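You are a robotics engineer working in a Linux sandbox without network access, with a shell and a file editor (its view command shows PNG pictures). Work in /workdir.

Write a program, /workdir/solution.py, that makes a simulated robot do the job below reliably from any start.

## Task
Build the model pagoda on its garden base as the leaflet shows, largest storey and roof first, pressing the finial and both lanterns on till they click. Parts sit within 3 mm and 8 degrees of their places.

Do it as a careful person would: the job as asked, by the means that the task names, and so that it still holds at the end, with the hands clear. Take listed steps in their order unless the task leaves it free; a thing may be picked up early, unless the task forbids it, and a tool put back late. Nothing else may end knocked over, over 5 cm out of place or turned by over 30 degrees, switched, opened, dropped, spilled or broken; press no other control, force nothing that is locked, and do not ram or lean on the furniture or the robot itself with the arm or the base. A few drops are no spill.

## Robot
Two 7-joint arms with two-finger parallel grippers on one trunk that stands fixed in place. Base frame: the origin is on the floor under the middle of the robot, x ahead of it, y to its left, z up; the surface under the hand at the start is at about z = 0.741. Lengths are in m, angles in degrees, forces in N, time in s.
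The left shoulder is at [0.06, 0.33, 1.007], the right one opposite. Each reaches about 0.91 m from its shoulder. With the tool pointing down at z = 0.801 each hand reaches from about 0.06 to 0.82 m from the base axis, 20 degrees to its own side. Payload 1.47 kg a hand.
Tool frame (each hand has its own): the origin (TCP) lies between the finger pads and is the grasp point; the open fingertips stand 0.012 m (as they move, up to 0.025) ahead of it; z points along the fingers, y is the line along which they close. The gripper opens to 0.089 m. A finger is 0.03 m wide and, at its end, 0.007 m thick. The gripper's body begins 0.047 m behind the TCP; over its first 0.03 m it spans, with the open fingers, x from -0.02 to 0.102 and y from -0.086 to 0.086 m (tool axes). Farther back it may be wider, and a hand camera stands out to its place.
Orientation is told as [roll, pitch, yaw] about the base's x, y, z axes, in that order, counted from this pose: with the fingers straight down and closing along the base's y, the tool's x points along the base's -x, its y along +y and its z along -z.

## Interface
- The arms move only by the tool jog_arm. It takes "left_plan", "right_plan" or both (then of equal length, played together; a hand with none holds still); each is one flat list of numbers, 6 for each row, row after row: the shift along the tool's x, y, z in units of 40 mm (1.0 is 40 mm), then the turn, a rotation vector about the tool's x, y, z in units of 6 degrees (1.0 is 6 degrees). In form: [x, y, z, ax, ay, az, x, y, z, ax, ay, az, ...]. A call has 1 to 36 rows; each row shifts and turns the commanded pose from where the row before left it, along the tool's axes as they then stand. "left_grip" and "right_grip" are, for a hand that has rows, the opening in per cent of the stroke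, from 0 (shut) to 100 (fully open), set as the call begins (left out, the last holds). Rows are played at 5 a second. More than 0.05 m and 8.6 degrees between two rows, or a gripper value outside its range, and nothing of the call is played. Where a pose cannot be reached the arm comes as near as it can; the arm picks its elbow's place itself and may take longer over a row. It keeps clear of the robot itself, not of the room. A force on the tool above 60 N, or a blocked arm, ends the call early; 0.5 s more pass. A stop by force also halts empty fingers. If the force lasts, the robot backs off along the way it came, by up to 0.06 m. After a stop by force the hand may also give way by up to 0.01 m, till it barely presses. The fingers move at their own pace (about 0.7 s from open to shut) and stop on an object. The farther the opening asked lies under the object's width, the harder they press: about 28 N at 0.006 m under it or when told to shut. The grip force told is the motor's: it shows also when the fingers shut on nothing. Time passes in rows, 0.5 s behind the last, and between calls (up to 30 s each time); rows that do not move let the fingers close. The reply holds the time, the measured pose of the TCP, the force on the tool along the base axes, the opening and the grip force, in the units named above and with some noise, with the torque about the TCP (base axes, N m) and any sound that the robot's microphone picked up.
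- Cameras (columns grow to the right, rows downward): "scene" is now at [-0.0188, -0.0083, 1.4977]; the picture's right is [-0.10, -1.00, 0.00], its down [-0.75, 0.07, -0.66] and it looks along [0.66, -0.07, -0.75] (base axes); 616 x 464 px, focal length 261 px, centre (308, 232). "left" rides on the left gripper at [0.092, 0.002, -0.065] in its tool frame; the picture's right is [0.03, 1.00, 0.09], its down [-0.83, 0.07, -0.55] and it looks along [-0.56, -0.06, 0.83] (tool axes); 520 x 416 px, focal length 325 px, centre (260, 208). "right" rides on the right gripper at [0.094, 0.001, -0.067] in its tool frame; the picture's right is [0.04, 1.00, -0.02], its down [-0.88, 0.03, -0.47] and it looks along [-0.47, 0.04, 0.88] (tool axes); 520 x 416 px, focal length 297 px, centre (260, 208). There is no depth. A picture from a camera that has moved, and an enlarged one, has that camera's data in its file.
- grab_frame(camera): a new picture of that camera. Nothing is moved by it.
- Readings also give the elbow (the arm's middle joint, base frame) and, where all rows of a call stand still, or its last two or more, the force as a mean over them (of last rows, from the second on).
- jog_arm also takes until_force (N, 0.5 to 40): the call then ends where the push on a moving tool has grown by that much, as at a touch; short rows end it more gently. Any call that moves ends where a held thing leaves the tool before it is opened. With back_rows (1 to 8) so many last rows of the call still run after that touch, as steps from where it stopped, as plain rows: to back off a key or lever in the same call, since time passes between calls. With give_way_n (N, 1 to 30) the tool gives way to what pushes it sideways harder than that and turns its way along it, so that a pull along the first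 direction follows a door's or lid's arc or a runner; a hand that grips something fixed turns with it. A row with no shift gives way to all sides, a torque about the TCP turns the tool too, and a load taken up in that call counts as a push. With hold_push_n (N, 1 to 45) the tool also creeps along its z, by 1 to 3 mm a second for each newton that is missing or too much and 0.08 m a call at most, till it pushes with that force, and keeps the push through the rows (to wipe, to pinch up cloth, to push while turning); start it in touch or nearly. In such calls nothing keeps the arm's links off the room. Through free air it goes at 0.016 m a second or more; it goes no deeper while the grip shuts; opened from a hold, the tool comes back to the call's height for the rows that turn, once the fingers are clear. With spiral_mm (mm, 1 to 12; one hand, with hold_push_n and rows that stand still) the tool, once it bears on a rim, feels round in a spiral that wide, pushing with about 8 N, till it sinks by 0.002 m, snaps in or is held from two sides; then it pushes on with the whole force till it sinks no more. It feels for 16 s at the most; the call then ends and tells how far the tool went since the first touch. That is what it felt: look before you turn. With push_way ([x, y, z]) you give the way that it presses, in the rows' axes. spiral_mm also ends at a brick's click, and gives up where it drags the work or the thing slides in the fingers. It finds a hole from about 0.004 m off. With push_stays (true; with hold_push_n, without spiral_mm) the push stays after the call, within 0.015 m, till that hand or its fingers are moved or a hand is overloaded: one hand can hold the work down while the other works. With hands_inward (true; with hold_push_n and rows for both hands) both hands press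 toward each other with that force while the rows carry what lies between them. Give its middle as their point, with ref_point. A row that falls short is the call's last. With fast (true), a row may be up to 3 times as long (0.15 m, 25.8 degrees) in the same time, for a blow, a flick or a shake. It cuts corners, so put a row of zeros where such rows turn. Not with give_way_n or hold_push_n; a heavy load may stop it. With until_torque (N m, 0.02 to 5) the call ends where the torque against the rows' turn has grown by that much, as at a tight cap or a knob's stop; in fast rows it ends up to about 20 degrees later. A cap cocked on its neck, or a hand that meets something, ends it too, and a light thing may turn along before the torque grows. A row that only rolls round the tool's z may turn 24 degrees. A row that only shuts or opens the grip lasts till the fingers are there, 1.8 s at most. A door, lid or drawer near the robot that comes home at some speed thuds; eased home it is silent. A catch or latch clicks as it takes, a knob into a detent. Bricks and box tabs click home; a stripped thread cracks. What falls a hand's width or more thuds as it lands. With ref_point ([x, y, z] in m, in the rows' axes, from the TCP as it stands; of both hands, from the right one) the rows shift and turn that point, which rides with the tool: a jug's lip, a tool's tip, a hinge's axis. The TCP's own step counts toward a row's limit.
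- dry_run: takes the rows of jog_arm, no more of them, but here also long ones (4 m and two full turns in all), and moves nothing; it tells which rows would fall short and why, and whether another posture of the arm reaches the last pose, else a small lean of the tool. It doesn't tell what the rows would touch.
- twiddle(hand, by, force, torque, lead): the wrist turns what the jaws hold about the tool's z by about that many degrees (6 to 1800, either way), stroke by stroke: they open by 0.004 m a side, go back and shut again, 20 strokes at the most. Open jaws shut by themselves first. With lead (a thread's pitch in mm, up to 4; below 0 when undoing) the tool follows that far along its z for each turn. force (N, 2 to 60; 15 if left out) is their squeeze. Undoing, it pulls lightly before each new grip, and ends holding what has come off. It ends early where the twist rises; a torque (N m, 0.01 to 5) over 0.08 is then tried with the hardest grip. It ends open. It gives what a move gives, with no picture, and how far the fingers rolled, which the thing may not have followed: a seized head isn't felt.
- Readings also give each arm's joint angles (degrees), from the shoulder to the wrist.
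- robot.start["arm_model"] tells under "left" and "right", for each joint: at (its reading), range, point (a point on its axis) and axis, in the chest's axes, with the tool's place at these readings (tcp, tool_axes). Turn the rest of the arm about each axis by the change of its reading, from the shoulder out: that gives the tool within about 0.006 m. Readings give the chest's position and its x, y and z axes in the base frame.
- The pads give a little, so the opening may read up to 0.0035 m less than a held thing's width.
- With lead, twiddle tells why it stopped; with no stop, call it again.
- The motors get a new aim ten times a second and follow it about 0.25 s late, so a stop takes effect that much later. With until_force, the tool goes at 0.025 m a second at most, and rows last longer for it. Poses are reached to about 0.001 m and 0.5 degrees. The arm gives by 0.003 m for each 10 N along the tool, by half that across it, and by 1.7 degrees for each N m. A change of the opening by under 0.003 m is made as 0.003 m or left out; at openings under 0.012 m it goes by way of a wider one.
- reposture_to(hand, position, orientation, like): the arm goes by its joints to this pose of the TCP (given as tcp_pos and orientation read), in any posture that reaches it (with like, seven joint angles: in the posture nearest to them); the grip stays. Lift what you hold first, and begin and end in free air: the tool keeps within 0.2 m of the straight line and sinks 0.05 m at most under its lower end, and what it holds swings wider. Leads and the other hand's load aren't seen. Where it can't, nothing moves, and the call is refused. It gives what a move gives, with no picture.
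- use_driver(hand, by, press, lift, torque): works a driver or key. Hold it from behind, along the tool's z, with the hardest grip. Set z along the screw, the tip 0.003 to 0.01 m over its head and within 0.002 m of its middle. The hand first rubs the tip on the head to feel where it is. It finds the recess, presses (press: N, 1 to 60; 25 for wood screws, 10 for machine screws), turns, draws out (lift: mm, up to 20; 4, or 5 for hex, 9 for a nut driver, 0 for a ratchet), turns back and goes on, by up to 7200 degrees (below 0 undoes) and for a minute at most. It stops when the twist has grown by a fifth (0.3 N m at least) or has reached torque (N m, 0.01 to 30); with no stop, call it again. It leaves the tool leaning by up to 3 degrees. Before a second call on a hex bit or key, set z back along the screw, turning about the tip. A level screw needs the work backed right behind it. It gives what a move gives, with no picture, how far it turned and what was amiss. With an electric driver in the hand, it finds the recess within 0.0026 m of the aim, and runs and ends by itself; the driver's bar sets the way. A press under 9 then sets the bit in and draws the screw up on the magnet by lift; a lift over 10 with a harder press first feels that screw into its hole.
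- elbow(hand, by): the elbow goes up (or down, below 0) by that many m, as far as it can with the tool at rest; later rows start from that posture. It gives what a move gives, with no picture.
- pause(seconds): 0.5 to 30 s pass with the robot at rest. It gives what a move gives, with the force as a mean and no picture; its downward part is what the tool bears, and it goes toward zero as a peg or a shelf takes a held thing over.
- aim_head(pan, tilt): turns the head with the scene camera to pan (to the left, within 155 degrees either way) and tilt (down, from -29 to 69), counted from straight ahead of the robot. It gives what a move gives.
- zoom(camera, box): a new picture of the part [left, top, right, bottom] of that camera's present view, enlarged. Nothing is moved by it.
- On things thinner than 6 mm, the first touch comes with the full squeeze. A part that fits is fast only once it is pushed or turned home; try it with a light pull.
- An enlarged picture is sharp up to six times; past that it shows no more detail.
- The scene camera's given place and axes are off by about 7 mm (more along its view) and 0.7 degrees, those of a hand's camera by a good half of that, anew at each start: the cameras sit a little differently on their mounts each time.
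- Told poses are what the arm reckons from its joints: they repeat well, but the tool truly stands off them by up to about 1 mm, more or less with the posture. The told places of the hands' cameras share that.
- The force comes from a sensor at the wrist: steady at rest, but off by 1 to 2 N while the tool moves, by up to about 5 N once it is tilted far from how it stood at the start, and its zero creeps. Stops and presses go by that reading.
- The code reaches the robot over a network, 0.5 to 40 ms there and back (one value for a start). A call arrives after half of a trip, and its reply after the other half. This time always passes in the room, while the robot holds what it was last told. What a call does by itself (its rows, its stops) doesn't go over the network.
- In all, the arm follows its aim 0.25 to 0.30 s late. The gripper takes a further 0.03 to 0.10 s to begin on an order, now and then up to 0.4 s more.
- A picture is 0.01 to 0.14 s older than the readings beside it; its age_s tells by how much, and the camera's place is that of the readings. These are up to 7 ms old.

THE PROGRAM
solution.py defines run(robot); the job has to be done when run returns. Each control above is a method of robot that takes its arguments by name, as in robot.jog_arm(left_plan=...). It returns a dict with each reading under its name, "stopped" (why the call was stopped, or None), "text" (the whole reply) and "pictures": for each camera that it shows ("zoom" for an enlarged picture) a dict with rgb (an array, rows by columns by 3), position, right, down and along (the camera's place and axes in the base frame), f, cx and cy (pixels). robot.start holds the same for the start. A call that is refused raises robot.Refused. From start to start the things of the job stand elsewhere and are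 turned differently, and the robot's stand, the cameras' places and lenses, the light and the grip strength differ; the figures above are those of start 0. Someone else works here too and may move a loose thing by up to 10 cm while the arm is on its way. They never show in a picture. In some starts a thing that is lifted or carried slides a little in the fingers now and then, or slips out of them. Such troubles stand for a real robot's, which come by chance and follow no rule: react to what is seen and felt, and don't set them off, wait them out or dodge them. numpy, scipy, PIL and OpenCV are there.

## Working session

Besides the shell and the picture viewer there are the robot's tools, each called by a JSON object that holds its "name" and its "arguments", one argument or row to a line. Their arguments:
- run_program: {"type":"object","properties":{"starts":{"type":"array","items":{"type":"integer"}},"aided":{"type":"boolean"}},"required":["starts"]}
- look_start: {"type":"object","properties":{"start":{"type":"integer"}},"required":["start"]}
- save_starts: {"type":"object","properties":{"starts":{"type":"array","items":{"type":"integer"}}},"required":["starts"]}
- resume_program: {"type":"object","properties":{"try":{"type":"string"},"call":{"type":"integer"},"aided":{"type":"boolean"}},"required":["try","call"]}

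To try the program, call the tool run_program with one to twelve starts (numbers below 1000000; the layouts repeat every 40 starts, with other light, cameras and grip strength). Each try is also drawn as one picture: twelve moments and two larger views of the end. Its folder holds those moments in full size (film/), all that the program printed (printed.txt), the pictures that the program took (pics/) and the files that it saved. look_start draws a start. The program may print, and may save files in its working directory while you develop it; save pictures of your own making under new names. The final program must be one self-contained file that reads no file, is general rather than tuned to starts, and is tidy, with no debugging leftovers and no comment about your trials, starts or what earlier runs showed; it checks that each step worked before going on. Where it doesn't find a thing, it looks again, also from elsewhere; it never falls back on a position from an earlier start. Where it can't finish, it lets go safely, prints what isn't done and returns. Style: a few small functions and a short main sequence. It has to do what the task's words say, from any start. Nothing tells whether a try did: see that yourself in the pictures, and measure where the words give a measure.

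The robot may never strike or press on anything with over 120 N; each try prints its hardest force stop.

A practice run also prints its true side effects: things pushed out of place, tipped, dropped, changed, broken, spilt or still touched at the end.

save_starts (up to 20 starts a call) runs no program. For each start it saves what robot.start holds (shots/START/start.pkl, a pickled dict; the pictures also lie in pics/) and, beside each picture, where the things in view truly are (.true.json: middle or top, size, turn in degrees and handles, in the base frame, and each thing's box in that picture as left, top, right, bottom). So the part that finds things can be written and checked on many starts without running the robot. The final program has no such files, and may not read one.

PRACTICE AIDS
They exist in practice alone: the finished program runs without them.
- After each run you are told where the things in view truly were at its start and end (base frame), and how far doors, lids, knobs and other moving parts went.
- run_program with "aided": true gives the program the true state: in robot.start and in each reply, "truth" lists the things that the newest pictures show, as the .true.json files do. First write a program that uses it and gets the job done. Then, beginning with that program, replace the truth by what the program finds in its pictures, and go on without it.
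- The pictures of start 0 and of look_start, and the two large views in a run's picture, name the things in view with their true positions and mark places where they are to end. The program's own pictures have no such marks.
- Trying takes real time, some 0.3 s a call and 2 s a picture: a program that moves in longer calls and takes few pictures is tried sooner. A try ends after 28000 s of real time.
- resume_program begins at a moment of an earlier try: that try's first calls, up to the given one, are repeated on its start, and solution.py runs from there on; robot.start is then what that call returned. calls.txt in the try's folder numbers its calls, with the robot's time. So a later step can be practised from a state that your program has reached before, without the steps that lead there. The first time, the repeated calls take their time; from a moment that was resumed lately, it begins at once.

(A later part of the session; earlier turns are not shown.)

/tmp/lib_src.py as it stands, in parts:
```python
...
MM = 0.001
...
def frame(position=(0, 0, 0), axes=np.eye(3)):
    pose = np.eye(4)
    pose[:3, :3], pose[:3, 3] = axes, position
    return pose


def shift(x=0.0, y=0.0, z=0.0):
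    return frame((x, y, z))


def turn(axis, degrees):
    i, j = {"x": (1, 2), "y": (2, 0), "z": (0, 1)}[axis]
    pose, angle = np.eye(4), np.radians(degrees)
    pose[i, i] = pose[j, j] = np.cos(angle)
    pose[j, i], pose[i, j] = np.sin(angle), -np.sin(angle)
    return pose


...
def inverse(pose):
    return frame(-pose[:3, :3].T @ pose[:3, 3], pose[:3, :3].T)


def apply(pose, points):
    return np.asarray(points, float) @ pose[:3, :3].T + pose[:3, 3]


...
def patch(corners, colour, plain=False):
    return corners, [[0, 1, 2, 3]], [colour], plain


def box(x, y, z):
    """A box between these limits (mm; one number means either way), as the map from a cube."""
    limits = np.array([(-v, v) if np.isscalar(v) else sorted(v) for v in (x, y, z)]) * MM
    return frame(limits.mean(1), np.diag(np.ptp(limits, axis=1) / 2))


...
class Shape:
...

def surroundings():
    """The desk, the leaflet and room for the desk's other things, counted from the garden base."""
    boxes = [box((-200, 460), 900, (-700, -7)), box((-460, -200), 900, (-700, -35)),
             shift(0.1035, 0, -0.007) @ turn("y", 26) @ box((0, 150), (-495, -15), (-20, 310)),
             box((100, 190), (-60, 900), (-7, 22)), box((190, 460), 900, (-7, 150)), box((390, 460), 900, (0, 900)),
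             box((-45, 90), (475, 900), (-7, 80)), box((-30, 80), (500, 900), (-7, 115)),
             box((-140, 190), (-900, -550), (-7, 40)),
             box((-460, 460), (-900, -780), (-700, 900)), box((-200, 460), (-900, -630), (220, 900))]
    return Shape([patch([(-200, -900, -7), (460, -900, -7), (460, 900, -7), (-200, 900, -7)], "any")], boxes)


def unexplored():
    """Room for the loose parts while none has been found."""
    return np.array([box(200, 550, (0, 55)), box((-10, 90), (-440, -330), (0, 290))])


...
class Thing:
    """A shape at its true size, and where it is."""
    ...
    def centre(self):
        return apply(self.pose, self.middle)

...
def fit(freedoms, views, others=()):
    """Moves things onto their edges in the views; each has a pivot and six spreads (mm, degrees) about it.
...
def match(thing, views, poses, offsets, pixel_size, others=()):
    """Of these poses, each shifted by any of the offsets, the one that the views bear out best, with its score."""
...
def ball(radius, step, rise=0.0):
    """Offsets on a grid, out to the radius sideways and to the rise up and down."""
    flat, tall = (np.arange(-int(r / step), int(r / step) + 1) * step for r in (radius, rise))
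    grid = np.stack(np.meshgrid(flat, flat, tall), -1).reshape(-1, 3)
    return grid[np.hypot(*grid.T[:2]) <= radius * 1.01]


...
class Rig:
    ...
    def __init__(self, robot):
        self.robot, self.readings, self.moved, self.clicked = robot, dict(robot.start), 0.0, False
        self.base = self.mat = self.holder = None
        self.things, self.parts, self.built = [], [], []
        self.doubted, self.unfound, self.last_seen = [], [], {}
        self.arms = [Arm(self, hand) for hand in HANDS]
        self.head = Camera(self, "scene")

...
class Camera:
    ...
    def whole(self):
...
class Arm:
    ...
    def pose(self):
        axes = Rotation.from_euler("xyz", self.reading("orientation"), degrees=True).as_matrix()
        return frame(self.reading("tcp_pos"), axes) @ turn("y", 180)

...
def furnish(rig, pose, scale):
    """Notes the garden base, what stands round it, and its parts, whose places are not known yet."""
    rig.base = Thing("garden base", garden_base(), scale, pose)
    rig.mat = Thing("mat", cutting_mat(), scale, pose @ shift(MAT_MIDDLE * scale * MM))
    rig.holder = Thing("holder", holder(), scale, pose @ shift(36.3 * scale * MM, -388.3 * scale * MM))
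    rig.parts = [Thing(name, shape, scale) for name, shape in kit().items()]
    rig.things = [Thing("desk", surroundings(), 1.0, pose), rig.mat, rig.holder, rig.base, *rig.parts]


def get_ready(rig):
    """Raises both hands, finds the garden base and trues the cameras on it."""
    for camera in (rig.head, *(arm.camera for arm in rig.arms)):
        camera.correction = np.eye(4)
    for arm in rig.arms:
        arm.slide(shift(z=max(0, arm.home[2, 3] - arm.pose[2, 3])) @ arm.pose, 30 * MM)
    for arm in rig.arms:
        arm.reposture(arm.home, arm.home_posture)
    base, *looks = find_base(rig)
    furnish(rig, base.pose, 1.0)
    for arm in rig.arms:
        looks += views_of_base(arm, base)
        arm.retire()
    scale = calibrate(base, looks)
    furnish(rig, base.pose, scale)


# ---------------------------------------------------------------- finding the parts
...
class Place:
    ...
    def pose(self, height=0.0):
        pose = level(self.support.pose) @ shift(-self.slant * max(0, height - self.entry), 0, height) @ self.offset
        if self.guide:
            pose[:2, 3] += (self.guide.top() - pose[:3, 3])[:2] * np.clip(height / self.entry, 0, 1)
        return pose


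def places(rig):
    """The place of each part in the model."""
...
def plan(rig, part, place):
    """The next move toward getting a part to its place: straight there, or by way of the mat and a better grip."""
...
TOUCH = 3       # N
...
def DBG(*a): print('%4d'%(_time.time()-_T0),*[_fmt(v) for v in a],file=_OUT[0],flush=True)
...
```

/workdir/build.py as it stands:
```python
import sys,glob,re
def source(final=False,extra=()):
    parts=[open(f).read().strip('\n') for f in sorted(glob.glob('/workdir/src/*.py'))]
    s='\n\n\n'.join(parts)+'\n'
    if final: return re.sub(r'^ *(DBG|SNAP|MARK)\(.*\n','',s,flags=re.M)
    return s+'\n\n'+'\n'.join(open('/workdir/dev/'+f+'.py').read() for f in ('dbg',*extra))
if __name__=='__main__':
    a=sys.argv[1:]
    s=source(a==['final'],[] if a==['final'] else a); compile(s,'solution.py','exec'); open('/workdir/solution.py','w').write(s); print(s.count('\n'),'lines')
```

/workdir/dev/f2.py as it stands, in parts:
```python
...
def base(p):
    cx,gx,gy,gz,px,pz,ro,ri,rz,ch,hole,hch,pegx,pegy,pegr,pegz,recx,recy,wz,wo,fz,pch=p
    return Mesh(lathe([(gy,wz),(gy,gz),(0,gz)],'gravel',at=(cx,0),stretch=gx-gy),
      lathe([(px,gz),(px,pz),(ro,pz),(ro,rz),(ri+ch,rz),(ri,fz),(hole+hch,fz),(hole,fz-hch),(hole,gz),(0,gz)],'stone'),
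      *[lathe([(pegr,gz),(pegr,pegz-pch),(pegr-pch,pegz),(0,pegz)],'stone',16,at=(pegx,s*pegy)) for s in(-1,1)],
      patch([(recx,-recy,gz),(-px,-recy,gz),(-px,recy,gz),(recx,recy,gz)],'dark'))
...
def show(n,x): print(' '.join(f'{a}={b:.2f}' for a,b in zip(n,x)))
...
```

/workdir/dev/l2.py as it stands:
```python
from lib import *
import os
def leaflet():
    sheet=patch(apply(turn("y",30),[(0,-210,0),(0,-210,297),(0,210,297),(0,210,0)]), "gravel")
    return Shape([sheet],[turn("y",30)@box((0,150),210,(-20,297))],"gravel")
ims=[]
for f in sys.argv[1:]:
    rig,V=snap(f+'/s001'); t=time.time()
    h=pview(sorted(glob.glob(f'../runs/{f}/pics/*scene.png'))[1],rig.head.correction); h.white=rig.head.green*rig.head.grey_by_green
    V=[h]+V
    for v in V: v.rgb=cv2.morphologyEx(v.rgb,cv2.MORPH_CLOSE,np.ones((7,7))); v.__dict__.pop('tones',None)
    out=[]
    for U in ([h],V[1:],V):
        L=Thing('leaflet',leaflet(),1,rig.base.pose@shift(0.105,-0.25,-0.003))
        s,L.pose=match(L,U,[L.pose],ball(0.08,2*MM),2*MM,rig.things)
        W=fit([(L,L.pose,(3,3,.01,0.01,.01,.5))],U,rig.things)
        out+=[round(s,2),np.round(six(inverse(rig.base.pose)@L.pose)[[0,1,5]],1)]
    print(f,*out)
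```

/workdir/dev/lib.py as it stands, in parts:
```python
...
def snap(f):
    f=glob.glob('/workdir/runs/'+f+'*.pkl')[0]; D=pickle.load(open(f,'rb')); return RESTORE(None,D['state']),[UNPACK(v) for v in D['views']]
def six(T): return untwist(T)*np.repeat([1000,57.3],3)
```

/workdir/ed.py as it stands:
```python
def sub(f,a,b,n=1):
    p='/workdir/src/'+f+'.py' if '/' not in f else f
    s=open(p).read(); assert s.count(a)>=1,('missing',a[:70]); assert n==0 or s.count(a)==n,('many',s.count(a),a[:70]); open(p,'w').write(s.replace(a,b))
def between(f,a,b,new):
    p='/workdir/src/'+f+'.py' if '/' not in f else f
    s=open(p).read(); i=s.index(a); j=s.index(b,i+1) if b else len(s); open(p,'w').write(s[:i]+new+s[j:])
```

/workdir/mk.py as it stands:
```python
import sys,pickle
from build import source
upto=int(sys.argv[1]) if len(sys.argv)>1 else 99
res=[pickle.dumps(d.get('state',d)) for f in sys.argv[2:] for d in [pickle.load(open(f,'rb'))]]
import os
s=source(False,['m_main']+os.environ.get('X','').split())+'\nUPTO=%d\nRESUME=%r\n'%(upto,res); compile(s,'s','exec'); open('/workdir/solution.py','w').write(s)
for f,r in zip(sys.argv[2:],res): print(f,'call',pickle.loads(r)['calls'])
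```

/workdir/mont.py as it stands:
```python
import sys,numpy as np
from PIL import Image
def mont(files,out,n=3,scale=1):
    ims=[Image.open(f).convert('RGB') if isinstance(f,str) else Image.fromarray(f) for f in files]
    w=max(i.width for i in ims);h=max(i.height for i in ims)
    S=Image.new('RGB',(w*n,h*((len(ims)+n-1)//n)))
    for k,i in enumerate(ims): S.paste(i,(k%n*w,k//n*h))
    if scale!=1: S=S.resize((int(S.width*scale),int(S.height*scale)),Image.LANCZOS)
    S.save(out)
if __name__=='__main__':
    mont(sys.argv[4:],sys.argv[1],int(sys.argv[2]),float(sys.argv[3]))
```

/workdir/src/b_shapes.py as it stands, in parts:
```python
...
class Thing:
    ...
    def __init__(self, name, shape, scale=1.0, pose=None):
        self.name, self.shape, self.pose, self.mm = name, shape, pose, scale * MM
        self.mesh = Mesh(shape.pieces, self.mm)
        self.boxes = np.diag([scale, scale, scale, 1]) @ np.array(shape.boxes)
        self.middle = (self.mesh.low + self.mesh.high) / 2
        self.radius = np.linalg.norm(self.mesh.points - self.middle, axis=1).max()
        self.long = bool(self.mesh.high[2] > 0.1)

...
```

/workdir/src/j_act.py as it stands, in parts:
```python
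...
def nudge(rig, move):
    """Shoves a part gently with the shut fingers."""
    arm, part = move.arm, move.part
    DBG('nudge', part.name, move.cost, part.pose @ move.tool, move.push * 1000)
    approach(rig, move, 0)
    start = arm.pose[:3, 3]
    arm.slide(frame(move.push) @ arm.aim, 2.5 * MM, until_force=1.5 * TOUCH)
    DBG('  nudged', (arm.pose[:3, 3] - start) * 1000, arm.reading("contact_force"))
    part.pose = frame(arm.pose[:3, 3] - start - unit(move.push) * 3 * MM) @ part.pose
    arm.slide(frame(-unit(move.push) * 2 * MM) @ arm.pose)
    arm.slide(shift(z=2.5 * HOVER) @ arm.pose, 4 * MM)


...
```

```bash
cd /workdir/dev && sed -i 's/for U in (\[h\],V\[1:\],V):/for U in ([h,V[3]],[h,V[4]],[h]+V[3:]):/; s/        W=fit(/        for _ in range(2): W=fit(/' l2.py && python3 l2.py $(cd ../runs; ls -d 038_start* 036_start*); cat dbg.py | head -70
```

```text
036_start14 0.34 [ 108.1 -231.2    0.1] 0.31 [ 108.2 -230.8    0.1] 0.35 [ 108.3 -231.1    0.1]
036_start16 0.35 [ 106.9 -231.2    0.1] 0.35 [ 106.3 -231.2    0.1] 0.36 [ 106.5 -231.2    0.1]
036_start20 0.34 [ 108.1 -229.9    0.1] 0.34 [ 107.6 -229.8    0.2] 0.34 [ 107.8 -230.     0.2]
036_start25 0.3 [ 109.8 -232.9    0.1] 0.29 [ 109.8 -231.5    0.1] 0.29 [ 109.8 -232.1    0.1]
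036_start26 0.34 [ 112.9 -232.4   -0.3] 0.35 [ 106.4 -230.5    0. ] 0.34 [ 106.4 -230.     0.1]
036_start27 0.33 [ 105.8 -229.5    0.1] 0.33 [ 105.8 -229.7    0.1] 0.33 [ 105.8 -229.7    0.1]
036_start28 0.35 [ 102.  -257.2   -0.8] 0.35 [ 102.7 -258.3   -0.8] 0.36 [ 102.4 -257.7   -0.8]
036_start30 0.32 [ 102.  -240.2   -0.3] 0.28 [ 109.4 -242.2   -0.4] 0.33 [ 102.1 -240.3   -0.3]
036_start32 0.32 [ 107.3 -230.9    0.1] 0.32 [ 114.2 -230.8   -0.1] 0.33 [ 107.2 -230.6    0.1]
036_start33 0.35 [ 107.8 -229.5    0.1] 0.37 [ 107.3 -229.7    0. ] 0.36 [ 107.6 -229.7    0.1]
036_start34 0.33 [ 108.1 -231.8    0.2] 0.3 [ 108.6 -230.9    0.2] 0.32 [ 108.4 -231.3    0.2]
036_start35 0.36 [ 102.1 -241.3    0.6] 0.33 [ 102.5 -240.7    0.6] 0.37 [ 102.4 -240.9    0.6]
038_start0 0.34 [ 107.  -230.5    0. ] 0.34 [ 106.8 -230.3    0.1] 0.34 [ 106.9 -230.4    0.1]
038_start10 0.31 [ 100.7 -288.4   -0.7] 0.32 [ 101.  -290.8   -0.4] 0.31 [ 100.3 -289.3   -0.8]
038_start11 0.36 [ 108.2 -229.6    0.1] 0.34 [ 107.9 -230.     0.1] 0.37 [ 108.1 -229.8    0.1]
038_start13 0.31 [ 108.6 -230.9    0.1] 0.3 [ 109.2 -230.4    0.1] 0.32 [ 108.9 -230.6    0.1]
038_start3 0.33 [ 105.4 -230.3    0.1] 0.31 [ 106.  -230.5    0.1] 0.34 [ 113.6 -234.6    0.1]
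038_start36 0.35 [ 112.1 -233.4    0. ] 0.35 [ 111.7 -231.1    0. ] 0.35 [ 105.2 -230.1    0.1]
038_start37 0.35 [ 104.9 -229.6    0. ] 0.36 [ 105.1 -229.5    0.1] 0.35 [ 104.9 -229.5    0.1]
038_start39 0.27 [ 111.7 -234.     0.1] 0.34 [ 111.3 -230.2   -0.2] 0.33 [ 111.5 -231.6   -0.2]
038_start6 0.37 [ 108.6 -230.6    0.1] 0.35 [ 108.3 -231.     0.1] 0.37 [ 108.4 -230.9    0.1]
038_start7 0.35 [ 109.3 -231.2   -0. ] 0.34 [ 109.4 -230.8    0. ] 0.36 [ 109.3 -231.    -0. ]
038_start8 0.34 [ 101.  -228.9   -0.3] 0.3 [ 101.3 -229.1   -0.3] 0.34 [ 101.3 -229.2   -0.3]
038_start9 0.35 [  97.4 -230.7   -0.8] 0.34 [  97.5 -230.1   -0.8] 0.34 [  97.4 -230.3   -0.8]
import time as _time, pickle as _pickle, os as _os
def _fmt(a):
    if isinstance(a,np.ndarray) and a.shape==(4,4):
        return '<%.1f %.1f %.1f y%.1f t%.1f>'%(*(a[:3,3]*1000),bearing(a[:3,0]),angle(a[:3,2],UP))
    if isinstance(a,(float,np.floating)): return '%.3f'%a
    if isinstance(a,(list,tuple,np.ndarray)):
        if isinstance(a,np.ndarray) and a.ndim==0: return '%.4f'%a
        return '['+' '.join(('%.2f'%v if isinstance(v,(float,np.floating)) else _fmt(v)) for v in a)+']'
    return str(a)
_T0=_time.time()
_OUT=[None]
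def DBG(*a): print('%4d'%(_time.time()-_T0),*[_fmt(v) for v in a],file=_OUT[0],flush=True)
def PACK(v): return dict(jpg=cv2.imencode('.png',v.rgb)[1],pose=v.pose,f=v.f,centre=v.centre,white=v.white,covers=v.covers)
def UNPACK(d): return View(cv2.imdecode(d['jpg'],1),d['pose'],d['f'],d['centre'],d['white'],d['covers'])
def SAVE(n,o): _pickle.dump(o,open(n+'.pkl','wb'))
LASTMARK=[None]
def MARK(*a): LASTMARK[0]=a

_N=[0,0]
def OVERLAY(view,things,others,k=1,count=500,col=(0,255,255)):
    img=cv2.resize(view.rgb,None,fx=k,fy=k,interpolation=cv2.INTER_CUBIC)
    for t in things:
        if t.pose is None: continue
        p,_=outline(view,t,covers_of(view,t,others),count)
        for u,v in (view.project(apply(t.pose,p))+.5)*k-.5: img[int(round(v)),int(round(u))]=col
    return img
def STATE(rig):
    return dict(calls=_N[1],snaps=_N[0],readings={k:v for k,v in rig.readings.items() if k not in('pictures','truth')},first={c.name:{**c.first,'rgb':np.shape(c.first['rgb'])} for c in [rig.head]+[a.camera for a in rig.arms]},
      cams=[(c.correction,c.green,c.grey_by_green) for c in [rig.head]+[a.camera for a in rig.arms]],arms=[(a.mount,a.aim) for a in rig.arms],scale=rig.base.mm/MM,poses=[t.pose for t in rig.things],built=[rig.parts.index(p) for p in rig.built])
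def RESTORE(robot,S):
    class R: start={**S['readings'],'pictures':{n:{**p,'rgb':np.zeros(p['rgb'],np.uint8)} for n,p in S['first'].items()}}
    rig=Rig(R); rig.robot=robot; _N[:]=S['snaps'],S['calls']
    for c,v in zip([rig.head]+[a.camera for a in rig.arms],S['cams']): c.correction,c.green,c.grey_by_green=v
    for a,v in zip(rig.arms,S['arms']): a.mount,a.aim=v
    furnish(rig,S['poses'][3],S['scale'])
    for t,p in zip(rig.things,S['poses']): t.pose=p
    rig.built=[rig.parts[k] for k in S['built']]
    return rig
SNAPPING=[False]
def SNAP(name,views,things,rig):
    if not SNAPPING[0]: return
    _N[0]+=1; n='s%03d_%s_%s'%(_N[0],name,things[-1].name.replace(' ',''))
    cv2.imwrite(n+'.jpg',np.hstack([OVERLAY(v,things,rig.things) for v in views])[...,::-1],[1,96])
    SAVE(n,dict(state=STATE(rig),views=[dict(PACK(v),jpg=cv2.imencode('.jpg',v.rgb,[1,97])[1]) for v in views]))
```

```bash
cd /workdir/dev && sed -i 's/cv2.morphologyEx(v.rgb,cv2.MORPH_CLOSE,np.ones((7,7)))/cv2.medianBlur(v.rgb,15)/; s/for _ in range(2): W=fit/W=fit/' l2.py && python3 l2.py $(cd ../runs; ls -d 038_start* 036_start*) | cut -c5-
```

```text
start14 0.22 [ 108.8 -232.     0.1] 0.2 [ 108.5 -236.9    0.1] 0.24 [ 108.5 -231.3    0.1]
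start16 0.2 [ 107.  -231.4    0.1] 0.19 [ 106.3 -231.3    0.1] 0.22 [ 106.6 -231.3    0.1]
start20 0.18 [ 107.8 -239.     0.1] 0.17 [ 115.1 -242.4    0.1] 0.2 [ 107.6 -236.3    0.2]
start25 0.18 [ 110.2 -232.9    0.1] 0.18 [  80.2 -226.9   -0.3] 0.2 [ 110.1 -224.4    0.1]
start26 0.23 [ 106.5 -235.7    0. ] 0.21 [ 106.3 -230.7    0. ] 0.25 [ 106.4 -236.7    0. ]
start27 0.22 [ 106.1 -229.8    0.1] 0.21 [ 105.9 -229.9    0.1] 0.23 [ 105.9 -229.9    0.1]
start28 0.21 [ 102.6 -257.1   -0.8] 0.21 [ 103.3 -258.5   -0.8] 0.23 [ 102.7 -257.7   -0.8]
start30 0.17 [ 102.5 -241.5   -0.3] 0.15 [ 102.2 -240.7   -0.3] 0.2 [ 102.2 -240.9   -0.3]
start32 0.25 [ 107.7 -231.3    0.1] 0.24 [ 114.6 -231.2    0.1] 0.27 [ 107.4 -230.7    0.1]
start33 0.25 [ 107.8 -229.8    0.1] 0.25 [ 107.5 -229.9    0. ] 0.28 [ 107.6 -229.8    0.1]
start34 0.2 [ 108.5 -232.1    0.2] 0.19 [ 109.  -231.1    0.2] 0.22 [ 108.6 -231.5    0.2]
start35 0.24 [ 109.9 -236.2    0.4] 0.21 [ 103.1 -240.6    0.6] 0.26 [ 102.7 -240.9    0.6]
start0 0.21 [ 107.4 -231.1    0. ] 0.2 [ 107.  -230.4    0.1] 0.23 [ 107.  -230.7    0.1]
start10 0.2 [  96.5 -279.1    1.1] 0.19 [  96.  -278.8    1.1] 0.22 [  96.2 -278.8    1.1]
start11 0.19 [ 109.3 -230.8    0.1] 0.17 [ 108.2 -236.2    0.1] 0.22 [ 108.7 -230.3    0.1]
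start13 0.16 [ 108.8 -231.1    0.1] 0.15 [ 109.4 -230.4    0.1] 0.2 [ 109.  -230.6    0.1]
start3 0.16 [ 105.8 -239.6    0.1] 0.14 [ 106.3 -213.7    0.1] 0.2 [ 106.  -239.6    0.1]
start36 0.17 [ 113.5 -236.8    0.8] 0.17 [ 104.9 -239.1    0.1] 0.19 [ 105.  -237.4    0.1]
start37 0.19 [ 104.7 -236.8    0. ] 0.2 [ 105.  -236.     0.1] 0.22 [ 104.8 -236.     0. ]
start39 0.2 [ 113.7 -236.5    0.8] 0.24 [ 104.5 -229.9    0.1] 0.25 [ 104.7 -230.     0.1]
start6 0.22 [ 116.3 -235.6    0.1] 0.2 [ 116.  -232.8    0.2] 0.23 [ 115.8 -233.7    0. ]
start7 0.22 [ 109.8 -231.8   -0. ] 0.2 [ 109.7 -236.3    0. ] 0.24 [ 109.6 -231.2   -0. ]
start8 0.2 [ 101.9 -230.    -0.3] 0.17 [ 101.8 -229.4   -0.3] 0.23 [ 101.7 -229.6   -0.3]
start9 0.24 [  97.5 -230.9   -0.8] 0.24 [  97.7 -230.1   -0.8] 0.26 [  97.4 -230.4   -0.8]
```

```bash
cd /workdir/dev && sed -i 's/cv2.medianBlur(v.rgb,15)/np.uint8(v.rgb \/ (v.rgb.max(2, keepdims=True) + 1.0) * min(v.white.max(), 255))/' l2.py && sed -i 's/for U in (\[h,V\[3\]\],\[h,V\[4\]\],\[h\]+V\[3:\]):/for U in ([h],V[1:],V):/' l2.py && python3 l2.py $(cd ../runs; ls -d 038_start* 036_start*) | cut -c5-
```

```text
start14 0.2 [  76.1 -221.5    0.2] 0.4 [ 107.8 -230.7    0.1] 0.24 [ 107.7 -230.6    0.1]
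start16 0.21 [ 104.5 -228.4   -0. ] 0.41 [ 106.6 -230.5    0.1] 0.26 [ 106.5 -230.5    0.1]
start20 0.22 [  75.1 -215.4    0.3] 0.36 [ 106.8 -237.1    0.2] 0.24 [  77.6 -215.     0.1]
start25 0.18 [  71.9 -220.6    0.1] 0.35 [ 108.8 -231.2    0.1] 0.22 [ 108.7 -231.2    0.1]
start26 0.21 [ 103.1 -228.7    0. ] 0.35 [ 105.7 -229.7    0. ] 0.24 [ 105.5 -229.6    0. ]
start27 0.24 [ 102.6 -228.8    0. ] 0.37 [ 104.8 -236.7    0.1] 0.25 [ 104.7 -229.2    0.1]
start28 0.22 [  73.6 -255.4   -0. ] 0.42 [ 101.7 -257.4   -0.8] 0.26 [ 101.5 -257.3   -0.8]
start30 0.2 [  99.9 -239.3   -0. ] 0.39 [ 102.2 -240.4   -0.3] 0.25 [ 102.  -240.3   -0.3]
start32 0.22 [ 104.6 -229.5   -0.1] 0.38 [ 107.1 -238.2    0.1] 0.22 [ 106.9 -230.1    0.1]
start33 0.25 [ 105.  -228.1    0. ] 0.39 [ 106.7 -237.2    0.1] 0.25 [ 106.8 -229.     0. ]
start34 0.2 [  68.2 -229.    -0.1] 0.34 [  84.1 -214.7    0.3] 0.2 [ 107.4 -230.7    0.2]
start35 0.25 [  97.5 -239.5    0.1] 0.36 [ 101.8 -240.6    0.6] 0.29 [ 101.6 -240.4    0.6]
start0 0.2 [  73.7 -217.7    0.2] 0.35 [ 106.5 -238.7    0.1] 0.23 [  75.6 -217.1   -0. ]
start10 0.23 [  95.5 -289.     0.3] 0.33 [  95.6 -281.8    1.1] 0.25 [  75.2 -279.5   -0. ]
start11 0.21 [ 104.3 -228.4   -0.1] 0.36 [ 107.9 -234.2    0.1] 0.25 [ 107.8 -229.1    0.1]
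start13 0.2 [ 105.9 -230.6   -0. ] 0.38 [ 108.2 -230.2    0.1] 0.24 [ 108.1 -230.2    0.1]
start3 0.2 [  76.4 -224.8    0.2] 0.48 [ 105.3 -230.     0.1] 0.25 [ 105.1 -230.     0.1]
start36 0.19 [  76.4 -221.5    0. ] 0.38 [ 105.6 -229.7    0.1] 0.24 [ 105.4 -230.4    0.1]
start37 0.24 [ 104.1 -229.3   -0. ] 0.26 [ 105.  -235.7    0.1] 0.26 [ 104.9 -229.7    0.1]
start39 0.22 [ 102.8 -230.5   -0.1] 0.46 [ 105.3 -234.5    0.1] 0.29 [ 105.1 -229.9    0.1]
start6 0.25 [  75.8 -217.7    0.3] 0.36 [ 107.6 -229.6    0.1] 0.27 [  78.5 -216.    -0.3]
start7 0.2 [ 105.8 -230.5   -0. ] 0.41 [ 108.6 -238.8    0. ] 0.26 [ 108.5 -230.3    0. ]
start8 0.21 [  72.9 -226.6   -0.1] 0.37 [ 101.2 -229.3   -0.3] 0.24 [ 101.  -229.3   -0.3]
start9 0.23 [  73.8 -225.1    0.2] 0.37 [  97.1 -230.1   -0.8] 0.22 [  76.1 -228.6    0. ]
```

```bash
cd /workdir/dev && sed -i 's/ball(0.08,2\*MM),2\*MM/ball(0.1,2*MM)*(0.16,1,1),2*MM/; s/for U in (\[h\],V\[1:\],V):/for U in ([h],[h,V[3]],[h,V[4]]):/' l2.py && python3 l2.py $(cd ../runs; ls -d 038_start* 036_start*) | cut -c5-
```

```text
start14 0.18 [ 105.3 -232.1   -0.1] 0.22 [ 107.4 -231.5    0.1] 0.22 [ 107.1 -231.     0.1]
start16 0.21 [ 104.3 -228.5   -0. ] 0.23 [ 106.4 -231.3    0.1] 0.23 [ 105.8 -231.4    0.1]
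start20 0.2 [ 105.1 -228.1    0. ] 0.21 [ 106.6 -229.4    0.1] 0.22 [ 106.3 -230.     0.2]
start25 0.18 [ 106.1 -232.    -0.1] 0.2 [ 108.7 -232.6    0.1] 0.2 [ 108.7 -231.5    0.1]
start26 0.21 [ 102.8 -228.7    0. ] 0.21 [ 105.5 -229.2    0.1] 0.24 [ 105.4 -230.6    0. ]
start27 0.26 [ 102.4 -228.2    0. ] 0.24 [ 104.7 -229.3    0.1] 0.26 [ 102.3 -229.5    0. ]
start28 0.21 [  98.8 -257.7   -0.5] 0.24 [ 101.  -256.9   -0.8] 0.24 [ 101.5 -258.3   -0.8]
start30 0.19 [  99.9 -239.3   -0. ] 0.2 [ 101.4 -241.2   -0.3] 0.22 [ 101.1 -240.7   -0.3]
start32 0.22 [ 104.4 -230.    -0. ] 0.21 [ 106.6 -230.8    0.1] 0.23 [ 106.3 -230.4    0.1]
start33 0.26 [ 104.7 -228.1   -0. ] 0.24 [ 106.2 -228.7    0.1] 0.28 [ 106.4 -230.     0. ]
start34 0.18 [ 104.2 -229.5    0. ] 0.19 [ 107.4 -231.7    0.2] 0.19 [ 107.9 -231.1    0.2]
start35 0.25 [  97.5 -239.5    0.1] 0.25 [ 101.3 -240.8    0.6] 0.27 [ 101.8 -240.7    0.6]
start0 0.18 [ 102.4 -229.3   -0.1] 0.21 [ 105.5 -230.4    0. ] 0.2 [ 105.  -230.4    0.1]
start10 0.23 [  94.5 -288.4    0.2] 0.23 [  96.  -291.2    1.1] 0.25 [  95.4 -291.8    1.1]
start11 0.21 [ 104.2 -228.4   -0.1] 0.21 [ 107.5 -230.1    0.1] 0.23 [ 106.6 -230.4    0.1]
start13 0.2 [ 105.8 -229.9   -0.1] 0.22 [ 107.6 -230.8    0.1] 0.22 [ 108.2 -230.5    0.1]
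start3 0.19 [ 102.7 -231.     0. ] 0.23 [ 104.6 -230.3    0.1] 0.21 [ 105.2 -231.     0.1]
start36 0.19 [ 101.6 -229.5   -0. ] 0.21 [ 104.6 -230.3    0.1] 0.21 [ 103.9 -230.4    0.1]
start37 0.25 [ 103.9 -229.3   -0. ] 0.25 [ 104.3 -229.4    0.1] 0.27 [ 104.4 -229.6    0.1]
start39 0.22 [ 102.6 -230.5   -0.1] 0.24 [ 104.2 -230.1    0.1] 0.28 [ 104.  -230.1    0.1]
start6 0.22 [ 106.3 -229.4    0. ] 0.23 [ 107.7 -230.4    0.1] 0.24 [ 107.4 -231.1    0.1]
start7 0.2 [ 105.8 -230.5   -0. ] 0.24 [ 109.1 -231.4   -0. ] 0.23 [ 109.1 -230.7    0. ]
start8 0.21 [  98.4 -228.    -0.2] 0.22 [ 100.9 -229.8   -0.3] 0.21 [ 100.9 -229.6   -0.3]
start9 0.2 [  95.3 -230.8   -0.5] 0.21 [  96.5 -230.7   -0.8] 0.22 [  96.6 -230.3   -0.8]
```

```bash
cd /workdir && PYTHONPATH=. python3 - <<'E'
from ed import *
sub('b_shapes','''    """The desk, the leaflet and room for the desk's other things, counted from the garden base."""
    boxes = [box((-200, 460), 900, (-700, -7)), box((-460, -200), 900, (-700, -35)),
             shift(0.1035, 0, -0.007) @ turn("y", 26) @ box((0, 150), (-495, -15), (-20, 310)),
''','''    """The desk and room for its other things, counted from the garden base."""
    boxes = [box((-200, 460), 900, (-700, -7)), box((-460, -200), 900, (-700, -35)),
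''')
sub('b_shapes','''def surroundings():''','''def leaflet():
    sheet = patch(apply(turn("y", 30), [(0, -210, 0), (0, -210, 297), (0, 210, 297), (0, 210, 0)]), "gravel")
    return Shape([sheet], [turn("y", 29.5) @ box((1.5, 150), 213, (-20, 305))], "gravel")


def surroundings():''')
sub('b_shapes','''    """Room for the loose parts while none has been found."""
    return np.array([box(200, 550, (0, 55)), box((-10, 90), (-440, -330), (0, 290))])''','''    """Room for the loose parts and the leaflet while nothing has been found."""
    return np.array([box(200, 550, (0, 55)), box((-10, 90), (-440, -330), (0, 290)),
                     shift(0.1) @ turn("y", 28) @ box((0, 150), (-510, -10), (0, 310))])''')
sub('f_setup','''    rig.things = [Thing("desk", surroundings(), 1.0, pose), rig.mat, rig.holder, rig.base, *rig.parts]
''','''    rig.leaflet = Thing("leaflet", leaflet(), 1.0, pose @ shift(0.103, -0.23, -0.003))
    rig.things = [Thing("desk", surroundings(), 1.0, pose), rig.mat, rig.holder, rig.base, *rig.parts, rig.leaflet]


def find_leaflet(rig):
    """Notes just where the leaflet stands; in the view's hues alone its print does not show."""
    view, sheet = rig.head.whole(), rig.leaflet
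    view.rgb = np.uint8(view.rgb / (view.rgb.max(2, keepdims=True) + 1.0) * min(view.white.max(), 255))
    sheet.pose = match(sheet, [view], [sheet.pose], ball(0.1, 2 * MM) * (0.16, 1, 1), 2 * MM, rig.things)[1]
    fit([(sheet, sheet.pose, (3, 3, 0.01, 0.01, 0.01, 0.5))], [view], rig.things)
    DBG('leaflet', inverse(rig.base.pose) @ sheet.pose)
''')
sub('f_setup','''    furnish(rig, base.pose, scale)
''','''    furnish(rig, base.pose, scale)
    find_leaflet(rig)
''')
sub('e_robot','self.base = self.mat = self.holder = None','self.base = self.mat = self.holder = self.leaflet = None')
E
cd dev && cat > l3.py <<'E'
from lib import *
for f in sys.argv[1:]:
    rig,V=snap(f); n=os.path.basename(glob.glob('/workdir/runs/'+f+'*.pkl')[0])[:-4].split('_')[-1]
    p=[p for p in rig.parts if p.name.replace(' ','')==n][0]
    print(f,six(inverse(rig.base.pose)@frame(p.centre()))[:3]); m=plan(rig,p,places(rig)[p]); print(' plan',m.cost)
    for g in (plan_fetch,plan_nudge):
        m=g(rig,p)
        if m.part: DBG(g.__name__,m.cost,p.pose@m.tool,m.width*1000,m.push)
E
sed -i '1s/.*/from lib import *\nimport os/' l3.py; python3 l3.py 038_start0/s009 038_start0/s012 038_start0/s027 | grep -v "via\|  plan"
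```

```text
038_start0/s009 [  70.827 -382.57     9.361]
 plan inf
   8   trial inf room -10.709 38.085
   8 plan_fetch inf <659.9 -473.3 770.7 y8.5 t120.8> 38.085 None
  15   trial inf room -10.839 [-37.52 18.00]
  22   trial inf room -10.578 [-40.58 18.00]
  22 plan_nudge inf <658.8 -512.5 768.0 y83.0 t129.4> 0 [0.00 0.02 -0.00]
038_start0/s012 [  97.128 -396.755    1.684]
 plan inf
  30   trial inf room -24.305 37.131
  30 plan_fetch inf <686.0 -495.2 746.7 y-1.0 t116.7> 37.131 None
  37   trial inf room -25.635 [-39.40 18.00]
  44   trial inf room -23.348 [-28.67 18.00]
  44 plan_nudge inf <681.8 -458.1 748.9 y22.2 t120.0> 0 [-0.00 -0.02 0.00]
038_start0/s027 [ 100.004 -443.747    1.773]
 plan inf
  53   trial inf room -25.086 37.826
  53 plan_fetch inf <687.8 -541.9 746.2 y-0.1 t117.1> 37.826 None
```

```bash
cd /workdir && PYTHONPATH=. python3 - <<'E'
from ed import *
sub('b_shapes','bool(self.mesh.high[2] > 0.1)','bool(self.mesh.high[2] > 10 * self.mesh.high[1])')
E
cd dev; python3 l3.py 038_start0/s009 038_start0/s012 038_start0/s027 | grep -v "via\|  plan"
```

```text
038_start0/s009 [  70.827 -382.57     9.361]
 plan inf
   8   trial 2.623 room 1.448 33.914
   8 plan_fetch 2.824 <685.3 -465.6 780.2 y-178.1 t161.2> 33.914 None
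  18   trial 2.343 room 3.976 [-30.02 27.00]
  26   trial 2.038 room 4.000 [-32.62 54.00]
  34   trial inf room -9.815 [-42.51 18.00]
  34 plan_nudge 2.038 <681.3 -429.9 777.0 y-175.5 t129.7> 0 [0.01 -0.05 0.00]
038_start0/s012 [  97.128 -396.755    1.684]
 plan inf
  42   trial inf room -2.462 33.960
  42 plan_fetch inf <699.6 -478.4 771.3 y-168.1 t156.2> 33.960 None
  51   trial 2.998 room 3.577 [-34.40 45.00]
  60   trial 10.237 room 1.452 [-51.17 27.00]
  60 plan_nudge 2.998 <696.3 -448.8 772.0 y-158.6 t138.8> 0 [-0.00 -0.04 0.00]
038_start0/s027 [ 100.004 -443.747    1.773]
 plan inf
  69   trial 2.427 room 2.541 19.697
  70 plan_fetch 2.515 <704.8 -556.8 772.3 y-109.3 t164.9> 19.697 None
  77   trial inf room -2.947 [-27.61 18.00]
  77 plan_nudge inf <707.7 -507.1 774.8 y75.1 t150.7> 0 [-0.00 -0.02 0.00]
```

```bash
cd /workdir && PYTHONPATH=. python3 - <<'E'
from ed import *
sub('j_act','2.5 * MM, until_force=1.5 * TOUCH)','2.5 * MM, until_force=2.5 * TOUCH)')
E
cp -r src bak/src_10; python3 mk.py 99
```

```text
(no output)
```

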